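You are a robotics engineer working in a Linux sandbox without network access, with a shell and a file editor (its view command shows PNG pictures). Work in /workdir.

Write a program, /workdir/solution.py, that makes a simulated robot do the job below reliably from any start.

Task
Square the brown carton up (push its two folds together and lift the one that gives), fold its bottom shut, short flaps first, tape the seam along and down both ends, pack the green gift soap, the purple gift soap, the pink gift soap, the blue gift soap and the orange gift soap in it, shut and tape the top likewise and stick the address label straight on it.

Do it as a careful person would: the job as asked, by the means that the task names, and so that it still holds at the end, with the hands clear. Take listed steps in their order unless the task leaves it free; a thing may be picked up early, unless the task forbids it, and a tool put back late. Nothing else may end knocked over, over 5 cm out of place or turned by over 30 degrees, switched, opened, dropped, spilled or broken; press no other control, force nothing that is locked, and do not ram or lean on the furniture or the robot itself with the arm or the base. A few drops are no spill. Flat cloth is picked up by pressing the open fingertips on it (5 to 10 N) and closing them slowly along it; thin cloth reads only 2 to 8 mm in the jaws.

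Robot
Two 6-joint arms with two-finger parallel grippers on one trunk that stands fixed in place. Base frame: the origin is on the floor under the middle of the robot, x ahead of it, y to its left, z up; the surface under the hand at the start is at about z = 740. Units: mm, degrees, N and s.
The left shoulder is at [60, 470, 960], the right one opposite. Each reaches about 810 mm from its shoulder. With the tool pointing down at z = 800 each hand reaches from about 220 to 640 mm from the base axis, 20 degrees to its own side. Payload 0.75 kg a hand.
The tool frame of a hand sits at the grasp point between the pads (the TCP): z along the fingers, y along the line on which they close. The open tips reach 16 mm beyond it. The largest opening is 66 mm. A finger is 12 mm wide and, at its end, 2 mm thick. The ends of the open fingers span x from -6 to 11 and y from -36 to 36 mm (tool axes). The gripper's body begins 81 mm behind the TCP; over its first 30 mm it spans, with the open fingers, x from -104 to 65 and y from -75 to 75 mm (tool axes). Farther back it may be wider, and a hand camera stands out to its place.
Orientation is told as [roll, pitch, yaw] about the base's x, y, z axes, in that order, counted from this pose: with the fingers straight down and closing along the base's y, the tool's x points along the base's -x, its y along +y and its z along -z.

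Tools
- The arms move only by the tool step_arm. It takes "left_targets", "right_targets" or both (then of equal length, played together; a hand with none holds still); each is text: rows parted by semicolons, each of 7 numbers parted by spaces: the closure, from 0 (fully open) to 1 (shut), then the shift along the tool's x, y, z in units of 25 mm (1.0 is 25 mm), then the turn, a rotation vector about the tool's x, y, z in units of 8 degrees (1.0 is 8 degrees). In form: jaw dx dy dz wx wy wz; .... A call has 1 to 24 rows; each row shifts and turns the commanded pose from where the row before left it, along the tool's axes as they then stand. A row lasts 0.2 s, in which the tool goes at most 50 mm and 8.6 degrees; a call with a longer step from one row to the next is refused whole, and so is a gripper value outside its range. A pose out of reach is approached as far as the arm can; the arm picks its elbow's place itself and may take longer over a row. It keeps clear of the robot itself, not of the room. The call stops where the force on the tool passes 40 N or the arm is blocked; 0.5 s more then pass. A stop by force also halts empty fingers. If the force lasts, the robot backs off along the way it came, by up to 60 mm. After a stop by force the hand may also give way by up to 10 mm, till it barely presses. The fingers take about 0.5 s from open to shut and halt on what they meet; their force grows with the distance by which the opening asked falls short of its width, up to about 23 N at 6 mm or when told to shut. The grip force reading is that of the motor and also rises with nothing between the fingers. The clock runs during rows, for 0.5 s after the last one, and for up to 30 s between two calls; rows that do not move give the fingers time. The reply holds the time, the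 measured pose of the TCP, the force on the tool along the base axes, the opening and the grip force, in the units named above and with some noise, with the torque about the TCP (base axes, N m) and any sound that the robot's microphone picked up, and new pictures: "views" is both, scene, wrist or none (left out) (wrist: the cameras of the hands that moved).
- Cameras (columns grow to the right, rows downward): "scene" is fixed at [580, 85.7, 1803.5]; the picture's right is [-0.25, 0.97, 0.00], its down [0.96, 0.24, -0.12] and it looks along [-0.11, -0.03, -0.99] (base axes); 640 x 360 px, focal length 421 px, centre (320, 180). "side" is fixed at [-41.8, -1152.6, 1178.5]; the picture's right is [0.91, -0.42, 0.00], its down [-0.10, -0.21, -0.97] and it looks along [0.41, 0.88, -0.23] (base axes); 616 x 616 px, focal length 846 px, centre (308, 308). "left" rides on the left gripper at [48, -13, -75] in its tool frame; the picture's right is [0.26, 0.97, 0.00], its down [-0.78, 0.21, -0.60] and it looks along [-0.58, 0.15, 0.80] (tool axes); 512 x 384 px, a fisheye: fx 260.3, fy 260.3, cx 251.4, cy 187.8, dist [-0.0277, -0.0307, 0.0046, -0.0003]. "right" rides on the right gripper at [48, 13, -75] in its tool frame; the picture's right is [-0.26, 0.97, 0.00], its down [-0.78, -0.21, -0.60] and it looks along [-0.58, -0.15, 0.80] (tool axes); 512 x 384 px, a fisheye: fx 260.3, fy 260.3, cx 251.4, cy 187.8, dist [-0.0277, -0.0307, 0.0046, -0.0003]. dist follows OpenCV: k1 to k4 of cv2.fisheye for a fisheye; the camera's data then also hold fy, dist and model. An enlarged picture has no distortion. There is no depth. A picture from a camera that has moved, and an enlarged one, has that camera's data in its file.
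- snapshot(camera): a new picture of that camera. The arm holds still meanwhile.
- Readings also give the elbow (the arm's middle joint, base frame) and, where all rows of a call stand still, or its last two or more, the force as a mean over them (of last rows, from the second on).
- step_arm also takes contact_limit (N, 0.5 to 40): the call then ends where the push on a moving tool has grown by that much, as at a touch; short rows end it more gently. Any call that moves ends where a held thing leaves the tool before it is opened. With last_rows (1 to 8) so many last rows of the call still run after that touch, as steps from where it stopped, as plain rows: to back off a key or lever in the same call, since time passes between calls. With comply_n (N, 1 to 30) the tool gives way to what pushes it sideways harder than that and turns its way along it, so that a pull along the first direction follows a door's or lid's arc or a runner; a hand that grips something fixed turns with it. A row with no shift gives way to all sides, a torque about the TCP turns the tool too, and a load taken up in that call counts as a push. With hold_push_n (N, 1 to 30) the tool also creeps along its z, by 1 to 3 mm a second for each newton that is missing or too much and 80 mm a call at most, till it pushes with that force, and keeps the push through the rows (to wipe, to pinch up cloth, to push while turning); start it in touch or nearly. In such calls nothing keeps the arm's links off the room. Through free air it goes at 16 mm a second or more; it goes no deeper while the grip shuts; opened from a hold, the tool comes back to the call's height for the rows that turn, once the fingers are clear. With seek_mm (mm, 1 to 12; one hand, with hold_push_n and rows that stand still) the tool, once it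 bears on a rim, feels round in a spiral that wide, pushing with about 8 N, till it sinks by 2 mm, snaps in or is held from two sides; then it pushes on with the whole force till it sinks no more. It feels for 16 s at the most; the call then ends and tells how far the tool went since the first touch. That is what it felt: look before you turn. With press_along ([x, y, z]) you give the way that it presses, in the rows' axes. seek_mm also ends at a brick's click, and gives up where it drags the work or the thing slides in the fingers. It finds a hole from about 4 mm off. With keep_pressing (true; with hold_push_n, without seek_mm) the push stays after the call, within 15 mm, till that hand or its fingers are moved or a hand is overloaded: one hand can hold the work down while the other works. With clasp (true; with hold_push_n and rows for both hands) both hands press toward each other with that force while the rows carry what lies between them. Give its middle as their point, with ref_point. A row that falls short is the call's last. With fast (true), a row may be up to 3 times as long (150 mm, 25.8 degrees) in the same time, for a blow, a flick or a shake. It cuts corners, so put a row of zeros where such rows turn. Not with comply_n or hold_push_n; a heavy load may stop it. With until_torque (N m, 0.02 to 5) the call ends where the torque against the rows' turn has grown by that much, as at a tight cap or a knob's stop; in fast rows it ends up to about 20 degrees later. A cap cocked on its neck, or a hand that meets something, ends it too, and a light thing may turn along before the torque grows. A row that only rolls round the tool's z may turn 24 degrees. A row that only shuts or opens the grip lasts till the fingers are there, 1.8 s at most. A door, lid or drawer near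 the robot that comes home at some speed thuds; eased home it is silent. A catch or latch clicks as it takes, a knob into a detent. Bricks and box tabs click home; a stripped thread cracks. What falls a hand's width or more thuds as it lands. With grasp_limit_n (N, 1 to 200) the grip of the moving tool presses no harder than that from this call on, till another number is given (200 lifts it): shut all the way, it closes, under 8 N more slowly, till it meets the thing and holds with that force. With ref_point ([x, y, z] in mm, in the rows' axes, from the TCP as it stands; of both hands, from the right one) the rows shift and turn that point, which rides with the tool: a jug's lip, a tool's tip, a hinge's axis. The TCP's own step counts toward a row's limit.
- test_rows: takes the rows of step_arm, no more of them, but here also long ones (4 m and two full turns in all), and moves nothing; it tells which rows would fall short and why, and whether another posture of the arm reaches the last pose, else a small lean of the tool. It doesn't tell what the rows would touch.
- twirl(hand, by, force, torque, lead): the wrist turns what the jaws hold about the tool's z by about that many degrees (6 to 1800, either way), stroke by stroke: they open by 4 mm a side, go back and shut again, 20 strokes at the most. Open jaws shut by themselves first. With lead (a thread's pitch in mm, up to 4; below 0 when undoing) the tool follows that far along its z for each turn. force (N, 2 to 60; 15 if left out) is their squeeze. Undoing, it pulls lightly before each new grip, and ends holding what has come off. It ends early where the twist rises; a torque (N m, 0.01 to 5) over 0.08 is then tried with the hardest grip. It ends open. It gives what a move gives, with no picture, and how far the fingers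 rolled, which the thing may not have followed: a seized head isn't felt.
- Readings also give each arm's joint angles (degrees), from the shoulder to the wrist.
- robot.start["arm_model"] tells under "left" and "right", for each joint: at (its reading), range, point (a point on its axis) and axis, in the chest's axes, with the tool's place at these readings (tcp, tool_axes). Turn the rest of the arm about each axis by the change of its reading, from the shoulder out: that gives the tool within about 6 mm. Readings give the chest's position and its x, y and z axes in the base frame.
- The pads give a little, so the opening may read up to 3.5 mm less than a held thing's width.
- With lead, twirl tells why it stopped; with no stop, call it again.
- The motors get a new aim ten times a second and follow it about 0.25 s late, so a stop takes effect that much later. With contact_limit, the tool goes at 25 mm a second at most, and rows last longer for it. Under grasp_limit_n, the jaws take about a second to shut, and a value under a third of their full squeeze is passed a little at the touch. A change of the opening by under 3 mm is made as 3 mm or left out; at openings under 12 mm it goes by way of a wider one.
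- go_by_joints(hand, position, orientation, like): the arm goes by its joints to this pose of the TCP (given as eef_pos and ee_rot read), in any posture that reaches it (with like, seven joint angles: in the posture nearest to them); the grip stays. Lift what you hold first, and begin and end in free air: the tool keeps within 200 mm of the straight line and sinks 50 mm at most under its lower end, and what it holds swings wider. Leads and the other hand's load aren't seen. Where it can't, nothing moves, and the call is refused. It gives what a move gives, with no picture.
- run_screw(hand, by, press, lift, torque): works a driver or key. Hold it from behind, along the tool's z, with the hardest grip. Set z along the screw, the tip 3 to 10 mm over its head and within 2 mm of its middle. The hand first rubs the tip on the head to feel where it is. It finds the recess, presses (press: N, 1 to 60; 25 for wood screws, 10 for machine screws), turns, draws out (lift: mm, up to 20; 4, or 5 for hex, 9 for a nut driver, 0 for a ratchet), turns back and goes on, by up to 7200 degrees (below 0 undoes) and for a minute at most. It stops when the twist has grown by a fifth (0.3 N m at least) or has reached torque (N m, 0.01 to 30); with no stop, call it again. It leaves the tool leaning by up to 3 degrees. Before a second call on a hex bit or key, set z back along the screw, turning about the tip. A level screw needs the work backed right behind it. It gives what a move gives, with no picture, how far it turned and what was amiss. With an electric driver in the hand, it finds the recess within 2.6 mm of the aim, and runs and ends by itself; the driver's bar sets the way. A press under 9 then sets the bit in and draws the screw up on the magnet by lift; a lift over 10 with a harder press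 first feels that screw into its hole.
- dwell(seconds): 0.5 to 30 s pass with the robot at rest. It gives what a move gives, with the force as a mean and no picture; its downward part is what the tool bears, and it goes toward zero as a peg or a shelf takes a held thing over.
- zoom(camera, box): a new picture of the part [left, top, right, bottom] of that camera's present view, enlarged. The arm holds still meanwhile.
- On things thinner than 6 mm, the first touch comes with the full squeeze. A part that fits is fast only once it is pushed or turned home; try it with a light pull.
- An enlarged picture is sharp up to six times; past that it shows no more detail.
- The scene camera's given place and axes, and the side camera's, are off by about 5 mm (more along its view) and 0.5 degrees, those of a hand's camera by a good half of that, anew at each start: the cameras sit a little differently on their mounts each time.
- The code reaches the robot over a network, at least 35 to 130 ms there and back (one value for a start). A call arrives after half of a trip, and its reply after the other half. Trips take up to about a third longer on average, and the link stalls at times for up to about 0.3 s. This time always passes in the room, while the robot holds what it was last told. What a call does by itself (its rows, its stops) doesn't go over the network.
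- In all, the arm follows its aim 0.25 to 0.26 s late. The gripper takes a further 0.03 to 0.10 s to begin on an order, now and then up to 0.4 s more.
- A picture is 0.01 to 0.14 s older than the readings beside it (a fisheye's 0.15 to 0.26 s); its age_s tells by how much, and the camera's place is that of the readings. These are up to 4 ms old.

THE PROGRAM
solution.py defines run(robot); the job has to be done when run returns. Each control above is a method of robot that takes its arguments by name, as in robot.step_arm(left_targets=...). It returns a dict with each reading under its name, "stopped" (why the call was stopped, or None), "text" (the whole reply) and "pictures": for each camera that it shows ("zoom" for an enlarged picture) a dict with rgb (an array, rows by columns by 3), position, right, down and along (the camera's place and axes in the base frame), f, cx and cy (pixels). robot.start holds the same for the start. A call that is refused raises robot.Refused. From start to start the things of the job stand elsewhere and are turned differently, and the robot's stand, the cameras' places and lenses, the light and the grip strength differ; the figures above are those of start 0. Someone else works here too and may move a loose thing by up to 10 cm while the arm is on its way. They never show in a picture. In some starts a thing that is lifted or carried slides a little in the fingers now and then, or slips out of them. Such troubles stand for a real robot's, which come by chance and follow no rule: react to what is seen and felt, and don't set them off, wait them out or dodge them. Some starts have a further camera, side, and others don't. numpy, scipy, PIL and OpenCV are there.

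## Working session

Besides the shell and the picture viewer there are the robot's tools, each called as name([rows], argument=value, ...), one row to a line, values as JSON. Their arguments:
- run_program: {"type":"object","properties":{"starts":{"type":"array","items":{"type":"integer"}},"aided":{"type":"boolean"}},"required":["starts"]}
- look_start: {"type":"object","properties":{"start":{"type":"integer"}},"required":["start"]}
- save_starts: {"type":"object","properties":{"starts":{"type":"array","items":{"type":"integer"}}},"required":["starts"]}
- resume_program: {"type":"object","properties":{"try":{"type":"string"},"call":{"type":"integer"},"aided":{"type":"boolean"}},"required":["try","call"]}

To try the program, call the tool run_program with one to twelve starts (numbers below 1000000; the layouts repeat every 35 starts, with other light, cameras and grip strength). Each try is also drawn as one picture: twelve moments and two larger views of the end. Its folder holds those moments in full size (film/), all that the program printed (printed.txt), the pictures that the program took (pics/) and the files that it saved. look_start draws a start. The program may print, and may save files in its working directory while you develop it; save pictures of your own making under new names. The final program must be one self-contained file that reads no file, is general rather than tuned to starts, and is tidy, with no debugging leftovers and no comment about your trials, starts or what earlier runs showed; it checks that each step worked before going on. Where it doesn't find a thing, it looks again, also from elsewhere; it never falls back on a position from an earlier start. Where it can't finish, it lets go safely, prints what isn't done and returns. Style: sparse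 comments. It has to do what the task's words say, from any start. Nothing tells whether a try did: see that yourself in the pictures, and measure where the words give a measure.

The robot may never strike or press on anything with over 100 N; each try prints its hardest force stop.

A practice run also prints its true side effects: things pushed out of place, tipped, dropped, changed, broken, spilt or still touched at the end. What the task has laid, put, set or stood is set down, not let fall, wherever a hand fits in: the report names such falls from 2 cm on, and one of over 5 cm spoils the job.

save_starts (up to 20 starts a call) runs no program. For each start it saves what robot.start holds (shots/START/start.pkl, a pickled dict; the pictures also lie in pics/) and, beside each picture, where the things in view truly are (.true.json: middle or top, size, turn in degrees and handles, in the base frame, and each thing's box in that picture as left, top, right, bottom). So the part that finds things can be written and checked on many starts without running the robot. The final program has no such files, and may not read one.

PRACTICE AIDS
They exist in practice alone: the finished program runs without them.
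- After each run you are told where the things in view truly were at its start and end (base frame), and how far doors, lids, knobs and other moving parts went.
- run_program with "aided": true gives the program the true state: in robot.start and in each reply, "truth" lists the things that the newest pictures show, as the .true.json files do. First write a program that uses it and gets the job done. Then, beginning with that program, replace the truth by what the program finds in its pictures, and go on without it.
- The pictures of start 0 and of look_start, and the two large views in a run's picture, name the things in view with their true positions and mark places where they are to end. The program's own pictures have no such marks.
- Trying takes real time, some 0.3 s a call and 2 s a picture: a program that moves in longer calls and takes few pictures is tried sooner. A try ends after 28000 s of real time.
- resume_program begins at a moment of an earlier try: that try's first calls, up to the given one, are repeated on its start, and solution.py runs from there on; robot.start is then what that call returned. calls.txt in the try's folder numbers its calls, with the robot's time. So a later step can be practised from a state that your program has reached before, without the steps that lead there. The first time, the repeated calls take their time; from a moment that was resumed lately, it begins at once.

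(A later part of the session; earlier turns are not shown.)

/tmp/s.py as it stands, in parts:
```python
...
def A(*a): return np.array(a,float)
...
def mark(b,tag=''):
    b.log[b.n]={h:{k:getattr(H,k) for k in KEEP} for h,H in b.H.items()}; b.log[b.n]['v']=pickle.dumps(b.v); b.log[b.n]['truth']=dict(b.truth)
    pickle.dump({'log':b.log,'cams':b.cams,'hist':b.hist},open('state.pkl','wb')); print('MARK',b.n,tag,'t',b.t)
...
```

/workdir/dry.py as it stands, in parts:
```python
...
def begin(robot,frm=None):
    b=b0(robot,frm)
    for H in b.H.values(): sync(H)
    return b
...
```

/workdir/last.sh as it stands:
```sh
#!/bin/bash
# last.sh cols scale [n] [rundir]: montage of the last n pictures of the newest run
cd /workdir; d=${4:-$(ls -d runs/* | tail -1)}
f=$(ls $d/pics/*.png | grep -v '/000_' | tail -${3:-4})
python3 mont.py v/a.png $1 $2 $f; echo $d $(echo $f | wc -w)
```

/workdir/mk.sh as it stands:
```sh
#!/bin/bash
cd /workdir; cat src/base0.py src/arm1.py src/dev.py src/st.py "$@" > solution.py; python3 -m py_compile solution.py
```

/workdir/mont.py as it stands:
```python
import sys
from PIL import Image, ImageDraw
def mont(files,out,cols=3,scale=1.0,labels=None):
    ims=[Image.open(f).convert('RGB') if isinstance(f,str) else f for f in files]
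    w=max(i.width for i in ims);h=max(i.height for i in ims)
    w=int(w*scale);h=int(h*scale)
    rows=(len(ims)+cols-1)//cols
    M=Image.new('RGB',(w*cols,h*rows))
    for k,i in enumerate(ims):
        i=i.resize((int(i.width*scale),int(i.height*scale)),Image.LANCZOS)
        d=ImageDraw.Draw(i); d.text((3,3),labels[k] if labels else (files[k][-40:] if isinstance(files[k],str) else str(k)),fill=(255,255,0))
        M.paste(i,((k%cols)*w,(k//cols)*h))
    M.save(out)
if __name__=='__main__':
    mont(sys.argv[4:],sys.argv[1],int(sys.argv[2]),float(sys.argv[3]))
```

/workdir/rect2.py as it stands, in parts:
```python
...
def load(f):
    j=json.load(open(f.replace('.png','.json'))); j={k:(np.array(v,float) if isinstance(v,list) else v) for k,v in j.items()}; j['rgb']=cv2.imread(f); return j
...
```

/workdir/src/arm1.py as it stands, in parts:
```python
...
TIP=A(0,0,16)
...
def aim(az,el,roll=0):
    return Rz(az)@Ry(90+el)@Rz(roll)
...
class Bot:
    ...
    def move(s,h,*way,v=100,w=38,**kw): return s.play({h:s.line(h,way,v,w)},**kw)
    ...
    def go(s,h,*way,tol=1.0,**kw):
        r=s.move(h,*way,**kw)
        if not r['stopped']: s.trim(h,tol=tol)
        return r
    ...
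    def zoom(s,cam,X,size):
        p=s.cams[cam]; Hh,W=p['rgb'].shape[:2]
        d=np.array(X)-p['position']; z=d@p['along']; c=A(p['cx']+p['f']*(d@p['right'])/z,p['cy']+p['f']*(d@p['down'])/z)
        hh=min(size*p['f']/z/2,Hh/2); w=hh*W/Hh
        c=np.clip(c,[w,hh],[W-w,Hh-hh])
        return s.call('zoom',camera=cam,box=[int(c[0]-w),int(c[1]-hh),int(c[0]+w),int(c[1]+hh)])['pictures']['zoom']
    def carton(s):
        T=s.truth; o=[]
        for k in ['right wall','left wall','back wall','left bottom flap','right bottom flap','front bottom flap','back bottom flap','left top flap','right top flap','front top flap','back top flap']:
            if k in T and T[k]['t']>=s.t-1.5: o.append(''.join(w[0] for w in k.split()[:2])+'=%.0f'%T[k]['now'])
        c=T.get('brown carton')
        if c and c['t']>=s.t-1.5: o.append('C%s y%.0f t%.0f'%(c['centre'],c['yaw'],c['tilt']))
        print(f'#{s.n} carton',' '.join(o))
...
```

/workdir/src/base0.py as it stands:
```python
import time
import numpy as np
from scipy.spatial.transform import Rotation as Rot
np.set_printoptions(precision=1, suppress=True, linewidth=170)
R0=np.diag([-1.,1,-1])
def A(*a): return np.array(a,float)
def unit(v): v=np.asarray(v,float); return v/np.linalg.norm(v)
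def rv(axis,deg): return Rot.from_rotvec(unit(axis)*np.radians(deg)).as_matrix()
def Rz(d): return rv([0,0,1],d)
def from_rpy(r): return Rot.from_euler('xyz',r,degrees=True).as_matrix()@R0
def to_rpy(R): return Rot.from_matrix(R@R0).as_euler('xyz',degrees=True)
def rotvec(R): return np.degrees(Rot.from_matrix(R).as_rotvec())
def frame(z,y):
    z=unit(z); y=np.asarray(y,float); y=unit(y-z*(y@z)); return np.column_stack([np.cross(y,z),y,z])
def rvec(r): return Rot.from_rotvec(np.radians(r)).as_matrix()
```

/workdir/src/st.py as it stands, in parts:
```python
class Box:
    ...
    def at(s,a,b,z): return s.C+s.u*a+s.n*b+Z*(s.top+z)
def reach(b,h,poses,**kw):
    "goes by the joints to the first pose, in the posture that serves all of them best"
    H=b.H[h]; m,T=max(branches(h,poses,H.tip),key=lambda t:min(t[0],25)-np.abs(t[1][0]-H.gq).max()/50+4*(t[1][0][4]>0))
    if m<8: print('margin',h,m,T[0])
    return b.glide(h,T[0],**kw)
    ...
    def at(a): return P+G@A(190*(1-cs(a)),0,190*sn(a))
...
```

resume_program(try="100_start20", call=649, aided=true)

```text
start 20: the program ran to its end; ended at 957 s after 24 calls; force stops 0; side effects: none; picture: runs/102_start20/film.png
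truly, at the start (base frame, mm): brown carton middle [478.0, 74.0, 742.0], turned -85.0 degrees; green gift soap middle [615.0, 306.0, 764.0], turned 100.0 degrees; brown carton inside top [438.0, 70.0, 818.0], turned -85.0 degrees; purple gift soap middle [602.0, 415.0, 764.0], turned 93.0 degrees; pink gift soap middle [531.0, 296.0, 764.0], turned 95.0 degrees; blue gift soap middle [517.0, 405.0, 764.0], turned 102.0 degrees; orange gift soap middle [440.0, 340.0, 764.0], turned 99.0 degrees; address label middle [372.0, -438.0, 824.0], turned -89.0 degrees; brown carton back bottom flap middle [408.0, -83.0, 751.0], turned to 0.0 degrees (shut 90.0, open 0.0); brown carton right bottom flap middle [415.0, -118.0, 744.0], turned to -0.0 degrees (shut 90.0, open 0.0); brown carton front bottom flap middle [394.0, 66.0, 742.0], turned to 0.0 degrees (shut 90.0, open 0.0); brown carton back wall middle [491.0, -76.0, 751.0], turned to 178.0 degrees (shut 90.0, open 0.0); brown carton left bottom flap middle [395.0, 101.0, 748.0], turned to 0.0 degrees (shut 90.0, open 0.0); brown carton right wall middle [495.0, -111.0, 744.0], turned to 2.0 degrees (shut 90.0, open 0.0); soap board middle [524.0, 351.0, 744.0], turned 97.0 degrees; brown carton left wall middle [474.0, 109.0, 748.0], turned to 2.0 degrees (shut 90.0, open 0.0)
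truly, at the end (base frame, mm): brown carton middle [447.0, -13.0, 787.0], turned -40.0 degrees; address label middle [368.0, -102.0, 835.0], turned -131.0 degrees; brown carton front top flap middle [423.0, -43.0, 833.0], turned to 90.2 degrees (shut 90.0, open 0.0); brown carton back top flap middle [377.0, -105.0, 833.0], turned to 90.3 degrees (shut 90.0, open 0.0); brown carton left top flap middle [344.0, -26.0, 829.0], turned to 89.9 degrees (shut 90.0, open 0.0); brown carton back wall middle [352.0, -134.0, 787.0], turned to 91.9 degrees (shut 90.0, open 0.0); brown carton right top flap middle [456.0, -122.0, 829.0], turned to 89.9 degrees (shut 90.0, open 0.0); brown carton left wall middle [314.0, -2.0, 787.0], turned to 88.1 degrees (shut 90.0, open 0.0); brown carton back bottom flap middle [377.0, -105.0, 742.0], turned to 90.0 degrees (shut 90.0, open 0.0); brown carton right wall middle [486.0, -146.0, 787.0], turned to 88.1 degrees (shut 90.0, open 0.0); carton leaflet middle [733.0, -10.0, 873.0], turned -90.0 degrees; red tape gun middle [447.0, -302.0, 778.0], turned 3.0 degrees; tape board middle [450.0, -371.0, 744.0], turned -89.0 degrees; label feeder middle [398.0, -438.0, 786.0], turned -89.0 degrees; soap board middle [524.0, 351.0, 744.0], turned 97.0 degrees
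truly, parts that move: brown carton back bottom flap turns from 90 (shut) to 0 (open) degrees: 0 at the start, 0 to 90 on the way, 90 at the end; brown carton right bottom flap turns from 90 (shut) to 0 (open) degrees: -0 at the start, -0 to -0 on the way, -0 at the end; brown carton front bottom flap turns from 90 (shut) to 0 (open) degrees: 0 at the start, 0 to 0 on the way, 0 at the end; brown carton back wall turns from 90 (shut) to 0 (open) degrees: 178 at the start, 91.9 to 178 on the way, 91.9 at the end; brown carton left bottom flap turns from 90 (shut) to 0 (open) degrees: 0 at the start, 0 to 89.7 on the way, 89.7 at the end; brown carton right wall turns from 90 (shut) to 0 (open) degrees: 2 at the start, 2 to 88.1 on the way, 88.1 at the end; brown carton left wall turns from 90 (shut) to 0 (open) degrees: 2 at the start, 2 to 88.1 on the way, 88.1 at the end; brown carton back top flap turns from 90 (shut) to 0 (open) degrees: 90.3 at the start, 90.2 to 90.3 on the way, 90.3 at the end
657 14 age 0 [  2.2 -39.9  13. ] -182.0 15 [834.0, 861.0] gap 0.1 err [0.  0.5 1.3] [-3.  -1.7 -0.2]
MARK 657  t 942.1
662 pinned age 0 [  3.  -40.5  13. ] -182.0 26 [834.0, 861.0] gap 0.1 err [0.4 0.3 1.1] [0.  0.8 5.6]
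MARK 662  t 947.2
664 open age 0 [  3.  -40.5  12. ] -182.0 25 [834.0, 860.0] gap 8.0 err [0.3 1.3 5. ] [0.1 0.6 5.5]
MARK 664  t 948.5
666 out age 0 [  4.5 -41.8   7. ] -182.0 12 [834.0, 849.0] gap 10.2 err [ 2.7 -0.3 -1.5] [0.  0.3 5.6]
MARK 666  t 950.6
669 away age 0 [  4.5 -41.8   6. ] -182.0 12 [834.0, 848.0] gap 10.2 err [ 1.6 -0.2 -1.4] [0.  0.2 5.7]
MARK 669  t 953.7
672 free age 0 [  5.3 -42.4   0. ] -182.0 0 [834.0, 835.0] gap 10.2 err [ 0.6  0.1 -1.1] [-0.7  1.3 -2.4]
MARK 672  t 956.7
```

```bash
cd /workdir && ./last.sh 4 0.7 8
```

```text
runs/102_start20 8
```

View /workdir/v/a.png

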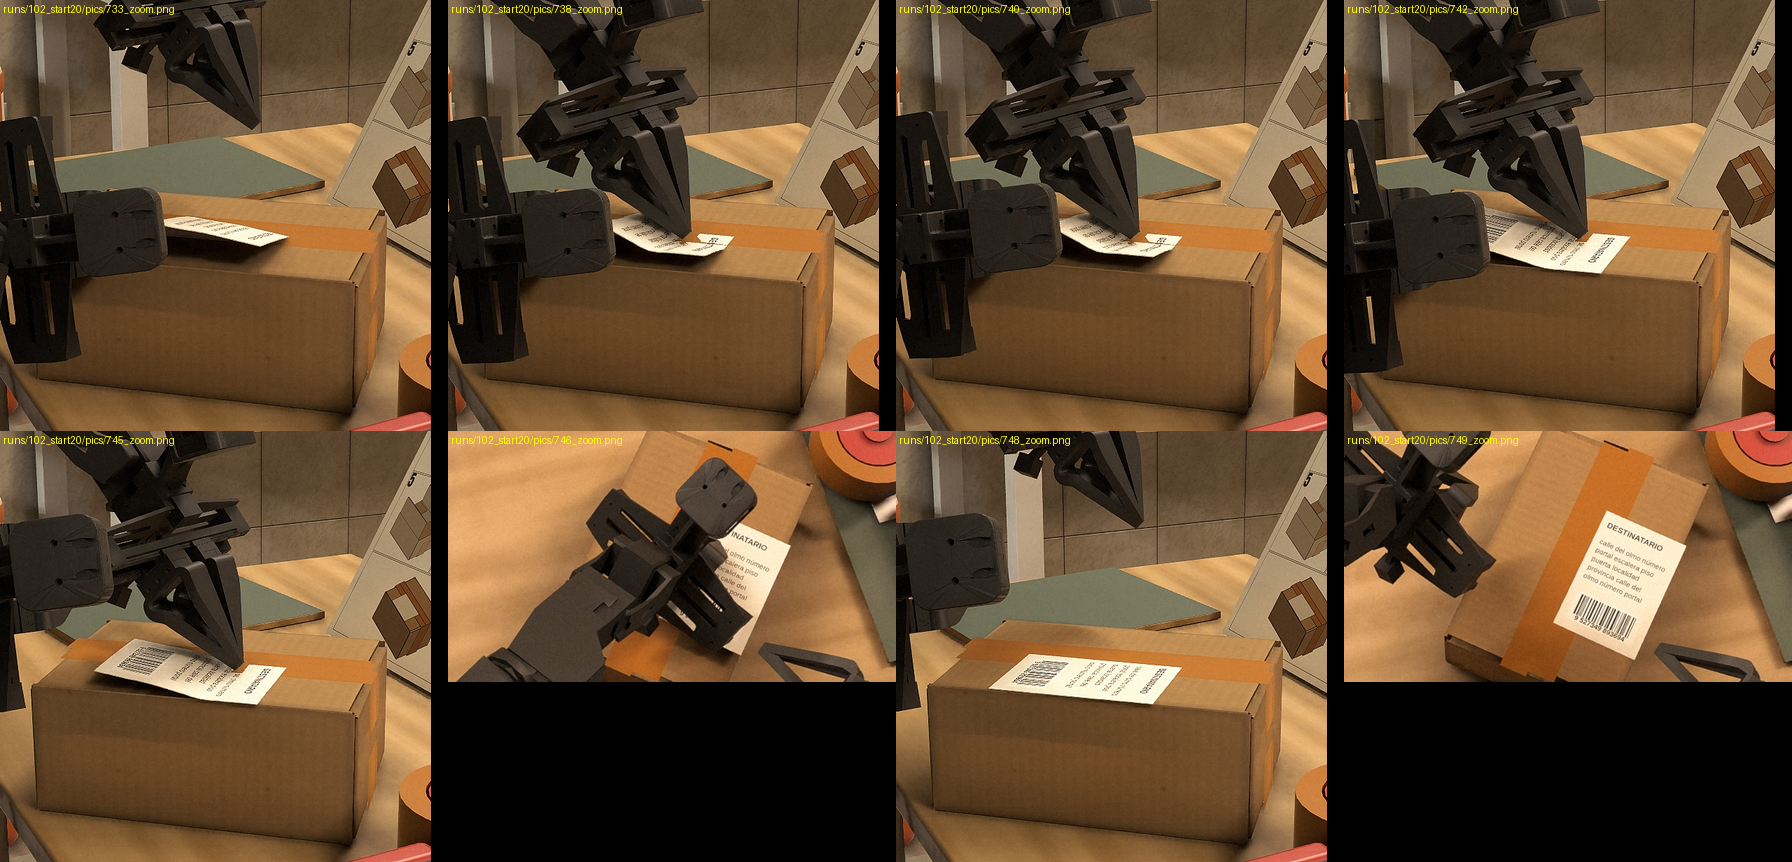

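```bash
cd /workdir
cat > src/e2.py <<'E'
def run(robot):
    b=begin(robot,('102_start20',672)); B=Box(398.8,-72.4,51,835); H=b.R; L=b.L
    def look(tag):
        b.zoom('side',B.at(0,-20,10),240); t=b.truth['address label']; d=A(*t['centre'])-B.at(0,0,0)
        print(b.n,tag,'age %.0f'%(b.t-t['t']),A(d@B.u,d@B.n,d[2]),t['yaw']-B.dl,t['tilt'],t['foot_top_z'],'err',H.X-H.gX,H.F); b.carton()
    b.move('left',(B.at(30,200,100),))
    b.move('right',(H.gX+Z*90,)); H.tip=TIP; H.jaw=1; R=aim(B.dl,72); reach(b,'right',[(B.at(0,-42,90),R),(B.at(0,-42,0),R)])
    b.go('right',(B.at(-10,-50,15),)); b.move('right',(B.at(-10,-50,0),None,None,-Z*7),v=30); look('down')
    for way in ([(55,-50)],[(55,-30),(-45,-30)],[(-45,-10),(55,-10)],[(55,-70),(-45,-70),(-45,-50),(0,-50)]):
        b.move('right',*[(B.at(a,c,0),) for a,c in way],v=50); look('wipe')
    b.move('right',(H.gX+Z*60,None,None,O),(B.at(0,-150,100),)); look('free'); b.zoom('scene',B.at(0,0,0),200); mark(b)
E
./mk.sh src/e2.py; python3 dry.py | grep '!\|dry\|Err';  rm -f v/a.png
```

```text
dry ok
```

resume_program(try="102_start20", call=672, aided=true)

```text
start 20: the program ran to its end; ended at 992 s after 22 calls; force stops 0; side effects: none; picture: runs/103_start20/film.png
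truly, at the start (base frame, mm): brown carton middle [478.0, 74.0, 742.0], turned -85.0 degrees; green gift soap middle [615.0, 306.0, 764.0], turned 100.0 degrees; brown carton inside top [438.0, 70.0, 818.0], turned -85.0 degrees; purple gift soap middle [602.0, 415.0, 764.0], turned 93.0 degrees; pink gift soap middle [531.0, 296.0, 764.0], turned 95.0 degrees; blue gift soap middle [517.0, 405.0, 764.0], turned 102.0 degrees; orange gift soap middle [440.0, 340.0, 764.0], turned 99.0 degrees; address label middle [372.0, -438.0, 824.0], turned -89.0 degrees; brown carton back bottom flap middle [408.0, -83.0, 751.0], turned to 0.0 degrees (shut 90.0, open 0.0); brown carton right bottom flap middle [415.0, -118.0, 744.0], turned to -0.0 degrees (shut 90.0, open 0.0); brown carton front bottom flap middle [394.0, 66.0, 742.0], turned to 0.0 degrees (shut 90.0, open 0.0); brown carton back wall middle [491.0, -76.0, 751.0], turned to 178.0 degrees (shut 90.0, open 0.0); brown carton left bottom flap middle [395.0, 101.0, 748.0], turned to 0.0 degrees (shut 90.0, open 0.0); brown carton right wall middle [495.0, -111.0, 744.0], turned to 2.0 degrees (shut 90.0, open 0.0); soap board middle [524.0, 351.0, 744.0], turned 97.0 degrees; brown carton left wall middle [474.0, 109.0, 748.0], turned to 2.0 degrees (shut 90.0, open 0.0)
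truly, at the end (base frame, mm): brown carton middle [432.0, 2.0, 787.0], turned -21.0 degrees; address label middle [387.0, -107.0, 836.0], turned -112.0 degrees; brown carton back top flap middle [396.0, -107.0, 833.0], turned to 90.2 degrees (shut 90.0, open 0.0); brown carton back wall middle [382.0, -143.0, 787.0], turned to 91.9 degrees (shut 90.0, open 0.0); brown carton left top flap middle [339.0, -43.0, 829.0], turned to 89.9 degrees (shut 90.0, open 0.0); brown carton front top flap middle [419.0, -33.0, 833.0], turned to 90.2 degrees (shut 90.0, open 0.0); brown carton left wall middle [303.0, -31.0, 787.0], turned to 88.1 degrees (shut 90.0, open 0.0); brown carton right top flap middle [476.0, -98.0, 829.0], turned to 89.9 degrees (shut 90.0, open 0.0); brown carton back bottom flap middle [396.0, -107.0, 742.0], turned to 90.0 degrees (shut 90.0, open 0.0); red tape gun middle [447.0, -302.0, 778.0], turned 3.0 degrees; brown carton front bottom flap middle [419.0, -33.0, 742.0], turned to 90.0 degrees (shut 90.0, open 0.0); brown carton right wall middle [512.0, -110.0, 787.0], turned to 88.1 degrees (shut 90.0, open 0.0); carton leaflet middle [733.0, -10.0, 873.0], turned -90.0 degrees; tape board middle [450.0, -371.0, 744.0], turned -89.0 degrees; label feeder middle [398.0, -438.0, 786.0], turned -89.0 degrees; soap board middle [524.0, 351.0, 744.0], turned 97.0 degrees
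truly, parts that move: brown carton back bottom flap turns from 90 (shut) to 0 (open) degrees: 0 at the start, 0 to 90 on the way, 90 at the end; brown carton right bottom flap turns from 90 (shut) to 0 (open) degrees: -0 at the start, -0 to -0 on the way, -0 at the end; brown carton front bottom flap turns from 90 (shut) to 0 (open) degrees: 0 at the start, 0 to 90 on the way, 90 at the end; brown carton back wall turns from 90 (shut) to 0 (open) degrees: 178 at the start, 91.9 to 178 on the way, 91.9 at the end; brown carton left bottom flap turns from 90 (shut) to 0 (open) degrees: 0 at the start, 0 to 89.7 on the way, 89.7 at the end; brown carton right wall turns from 90 (shut) to 0 (open) degrees: 2 at the start, 2 to 88.1 on the way, 88.1 at the end; brown carton left wall turns from 90 (shut) to 0 (open) degrees: 2 at the start, 2 to 88.1 on the way, 88.1 at the end; brown carton back top flap turns from 90 (shut) to 0 (open) degrees: 90.3 at the start, 90.2 to 90.3 on the way, 90.2 at the end
682 down age 0 [  5.3 -42.4   1. ] -182.0 0 [834.0, 837.0] err [-0.4 -0.9  3.5] [-0.7 -0.7 17.1]
#682 carton rw=88 lw=88 bw=92 lb=90 bb=90 lt=90 rt=90 ft=90 bt=90 C[447.0, -13.0, 787.0] y-40 t90
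684 wipe age 0 [ 31.4 -40.4   1. ] -185.0 0 [834.0, 837.0] err [10.9 -6.1  3.7] [-1.5 -9.   8.2]
#684 carton rw=88 lw=88 bw=92 lb=90 bb=90 lt=90 rt=90 ft=90 bt=90 C[434.0, 0.0, 787.0] y-43 t90
686 wipe age 0 [  9.9 -25.5   1. ] -184.0 0 [834.0, 837.0] err [-10.8  13.3   3.9] [-10.   -2.5   8.4]
#686 carton rw=88 lw=88 bw=92 lb=90 bb=90 lt=90 rt=90 ft=90 bt=90 C[458.0, -2.0, 787.0] y-42 t90
688 wipe age 0 [ 33.3 -11.    1. ] -185.0 0 [834.0, 837.0] err [14.1 -8.3  3.6] [-1.5 -9.8  9. ]
#688 carton rw=88 lw=88 bw=92 lb=90 bb=90 lt=90 rt=90 ft=90 bt=90 C[450.0, 24.0, 787.0] y-43 t90
691 wipe age 0 [-12.6 -34.3   1. ] -163.0 0 [835.0, 837.0] err [ 8.8 -6.4  3.8] [8.4 3.6 1.9]
#691 carton rw=88 lw=88 bw=92 lb=90 bb=90 lt=90 rt=90 ft=90 bt=90 C[433.0, 2.0, 787.0] y-21 t90
693 free age 0 [-12.6 -34.3   1. ] -163.0 0 [835.0, 837.0] err [0.5 1.7 0.7] [ 6.8  8.2 -1.3]
#693 carton rw=88 lw=88 bw=92 lb=90 bb=90 lt=90 rt=90 ft=90 bt=90 C[432.0, 2.0, 787.0] y-21 t90
MARK 694  t 991.6
```

```bash
cd /workdir && ./last.sh 4 0.7 7
```

```text
runs/103_start20 7
```

View /workdir/v/a.png

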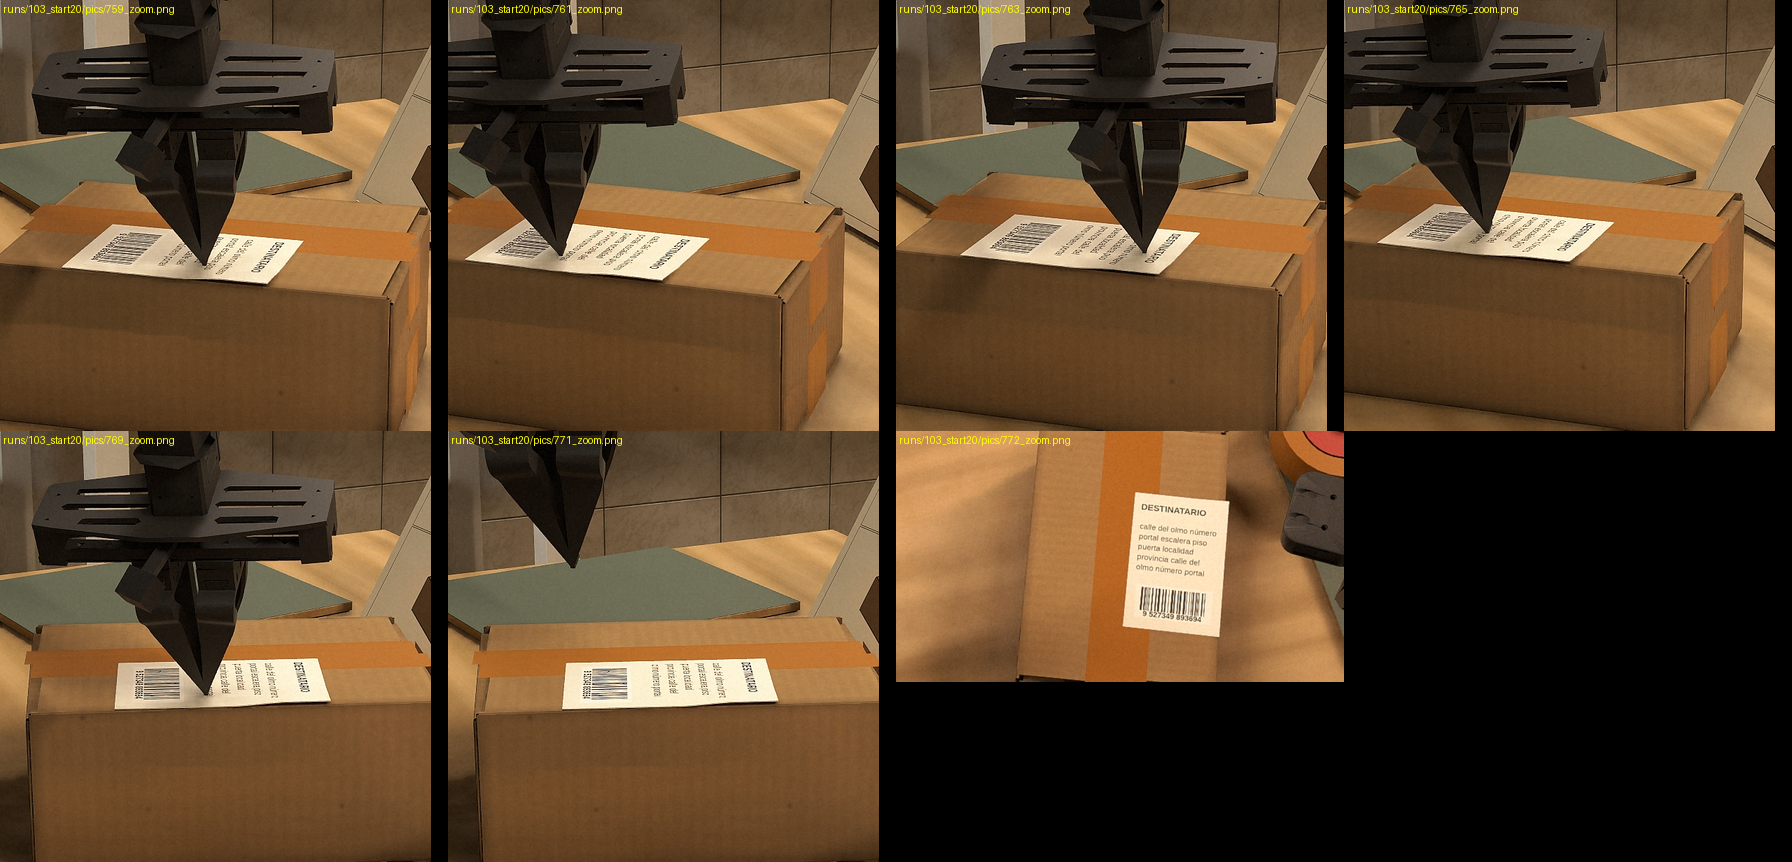

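```bash
cd /workdir
python3 - <<'E'
import json,glob,numpy as np
for i in range(35):
    T={}
    for f in glob.glob(f'shots/{i}/pics/*.true.json'):
        d=json.load(open(f)); d=d if isinstance(d,list) else d.get('things',d.get('truth'))
        for t in d: T[t['name']]=t
    c=json.load(open(f'shots/{i}/pics/000_scene.json'))
    def s(n): 
        t=T.get(n); return '%4.0f %4.0f %3.0f %4.0f'%(*t['centre'],t['yaw']) if t else '   -    -   -    -'
    print('%2d'%i,'C',s('brown carton'),'|L',s('address label'),'|SB',s('soap board'),'|card',s('carton leaflet'),'|cam',np.round(c['position']).astype(int),int(c['f']),'S' if glob.glob(f'shots/{i}/pics/000_side.png') else '')
E
python3 mont.py v/a.png 4 0.75 $(for i in 0 1 2 3 4 5 6 7 8 9 10 11 12 13 14 15; do echo shots/$i/pics/000_scene.png; done)
```

```text
 0 C    -    -   -    - |L  435 -421 824  -90 |SB    -    -   -    - |card    -    -   -    - |cam [ 580   86 1804] 421 S
 1 C  351   13 742  -88 |L  325 -515 824  -91 |SB    -    -   -    - |card    -    -   -    - |cam [ 332   12 2212] 482 S
 2 C  445   83 742 -113 |L  410 -429 824  -92 |SB    -    -   -    - |card    -    -   -    - |cam [  56   58 1797] 494 S
 3 C  445   65 742  -90 |L  362 -396 824  -90 |SB  407  334 744   -9 |card    -    -   -    - |cam [  18  100 2136] 494 S
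 4 C  445  102 742 -100 |L  380 -380 824  -91 |SB  418  402 744   93 |card    -    -   -    - |cam [ -19  119 2150] 494 S
 5 C  496   58 742 -104 |L  421 -417 824  -90 |SB  490  352 744  -75 |card    -    -   -    - |cam [ 209  248 1771] 388 S
 6 C  459    7 742  -76 |L  417 -476 824  -91 |SB    -    -   -    - |card    -    -   -    - |cam [  48  223 2148] 494 S
 7 C  411  112 742  -91 |L  374 -345 824  -90 |SB    -    -   -    - |card    -    -   -    - |cam [ 123  284 1768] 367 S
 8 C  486   84 742  -88 |L  390 -383 824  -90 |SB  428  370 744 -101 |card    -    -   -    - |cam [ 163   45 1810] 494 S
 9 C  451   45 742  -80 |L  423 -426 824  -90 |SB    -    -   -    - |card    -    -   -    - |cam [ 212   52 1828] 494 S
10 C    -    -   -    - |L  366 -528 824  -90 |SB  424  233 744  -93 |card    -    -   -    - |cam [ 596  -66 2174] 494 S
11 C  453   93 742  -80 |L  446 -379 824  -92 |SB    -    -   -    - |card    -    -   -    - |cam [ 106  284 2128] 494 S
12 C  466  -22 742  -97 |L  376 -502 824  -88 |SB  443  246 744 -103 |card    -    -   -    - |cam [ 168  -19 1806] 467 S
13 C    -    -   -    - |L  368 -500 824  -89 |SB  468  241 744  -85 |card    -    -   -    - |cam [ 190  135 1776] 370 S
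14 C  474   97 742  -85 |L  418 -384 824  -89 |SB  487  391 744 -167 |card    -    -   -    - |cam [ 220   45 1837] 494 S
15 C  406   13 742  -77 |L  343 -479 824  -88 |SB    -    -   -    - |card    -    -   -    - |cam [ 550  125 1833] 372 S
16 C  411   90 742  -88 |L  327 -374 824  -90 |SB  405  375 744  -94 |card    -    -   -    - |cam [ 122  211 1785] 416 S
17 C  477  109 742  -88 |L  367 -367 824  -88 |SB    -    -   -    - |card    -    -   -    - |cam [ -58 -168 2083] 494 S
18 C  345   71 742  -87 |L  331 -425 824  -93 |SB    -    -   -    - |card    -    -   -    - |cam [ 106  226 1796] 460 S
19 C  474  137 742  -92 |L  430 -325 824  -91 |SB  498  411 744  -95 |card    -    -   -    - |cam [ 222  -25 1903] 442 S
20 C  478   74 742  -85 |L  372 -438 824  -89 |SB  524  351 744   97 |card    -    -   -    - |cam [ 132  106 1824] 483 S
21 C  414   74 742  -94 |L  371 -405 824  -88 |SB    -    -   -    - |card    -    -   -    - |cam [ 103    4 1792] 494 S
22 C  441  105 742  -68 |L  419 -387 824  -90 |SB    -    -   -    - |card    -    -   -    - |cam [ 153    9 1824] 410 S
23 C  462   94 742  -92 |L  364 -383 824  -91 |SB    -    -   -    - |card    -    -   -    - |cam [ 520  148 1820] 469 S
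24 C  362   89 742  -76 |L  318 -402 824  -93 |SB    -    -   -    - |card    -    -   -    - |cam [  66   11 1803] 470 S
25 C  398  137 742  -85 |L  331 -388 824  -90 |SB  476  381 744  -91 |card    -    -   -    - |cam [ 160  233 1803] 452 S
26 C  401  159 742  -66 |L  365 -337 824  -89 |SB  446  441 744   70 |card    -    -   -    - |cam [ 170  184 1816] 360 S
27 C  356  -56 742  -88 |L  335 -521 824  -90 |SB  386  241 744  -96 |card    -    -   -    - |cam [  43   21 1788] 472 S
28 C  466  -43 742 -102 |L  438 -535 824  -87 |SB    -    -   -    - |card    -    -   -    - |cam [ 137  289 1989] 469 S
29 C  423  -14 742  -90 |L  318 -480 824  -91 |SB  371  276 744  -91 |card    -    -   -    - |cam [ 592  110 1788] 494 S
30 C  351   55 742 -100 |L  329 -418 824  -88 |SB    -    -   -    - |card    -    -   -    - |cam [  72  -17 1810] 493 S
31 C  412  133 742  -71 |L  385 -371 824  -90 |SB    -    -   -    - |card    -    -   -    - |cam [ 404  134 1871] 273 S
32 C  394   62 742  -86 |L  319 -400 824  -91 |SB  369  337 744   -9 |card    -    -   -    - |cam [  70  165 1814] 428 S
33 C  475  168 742  -76 |L  416 -311 824  -90 |SB  484  458 744   -5 |card    -    -   -    - |cam [ 222 -177 1777] 300 S
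34 C  422   12 743  -82 |L  365 -435 824  -91 |SB  381  339 744    9 |card    -    -   -    - |cam [ 428   77 1846] 494 S
```

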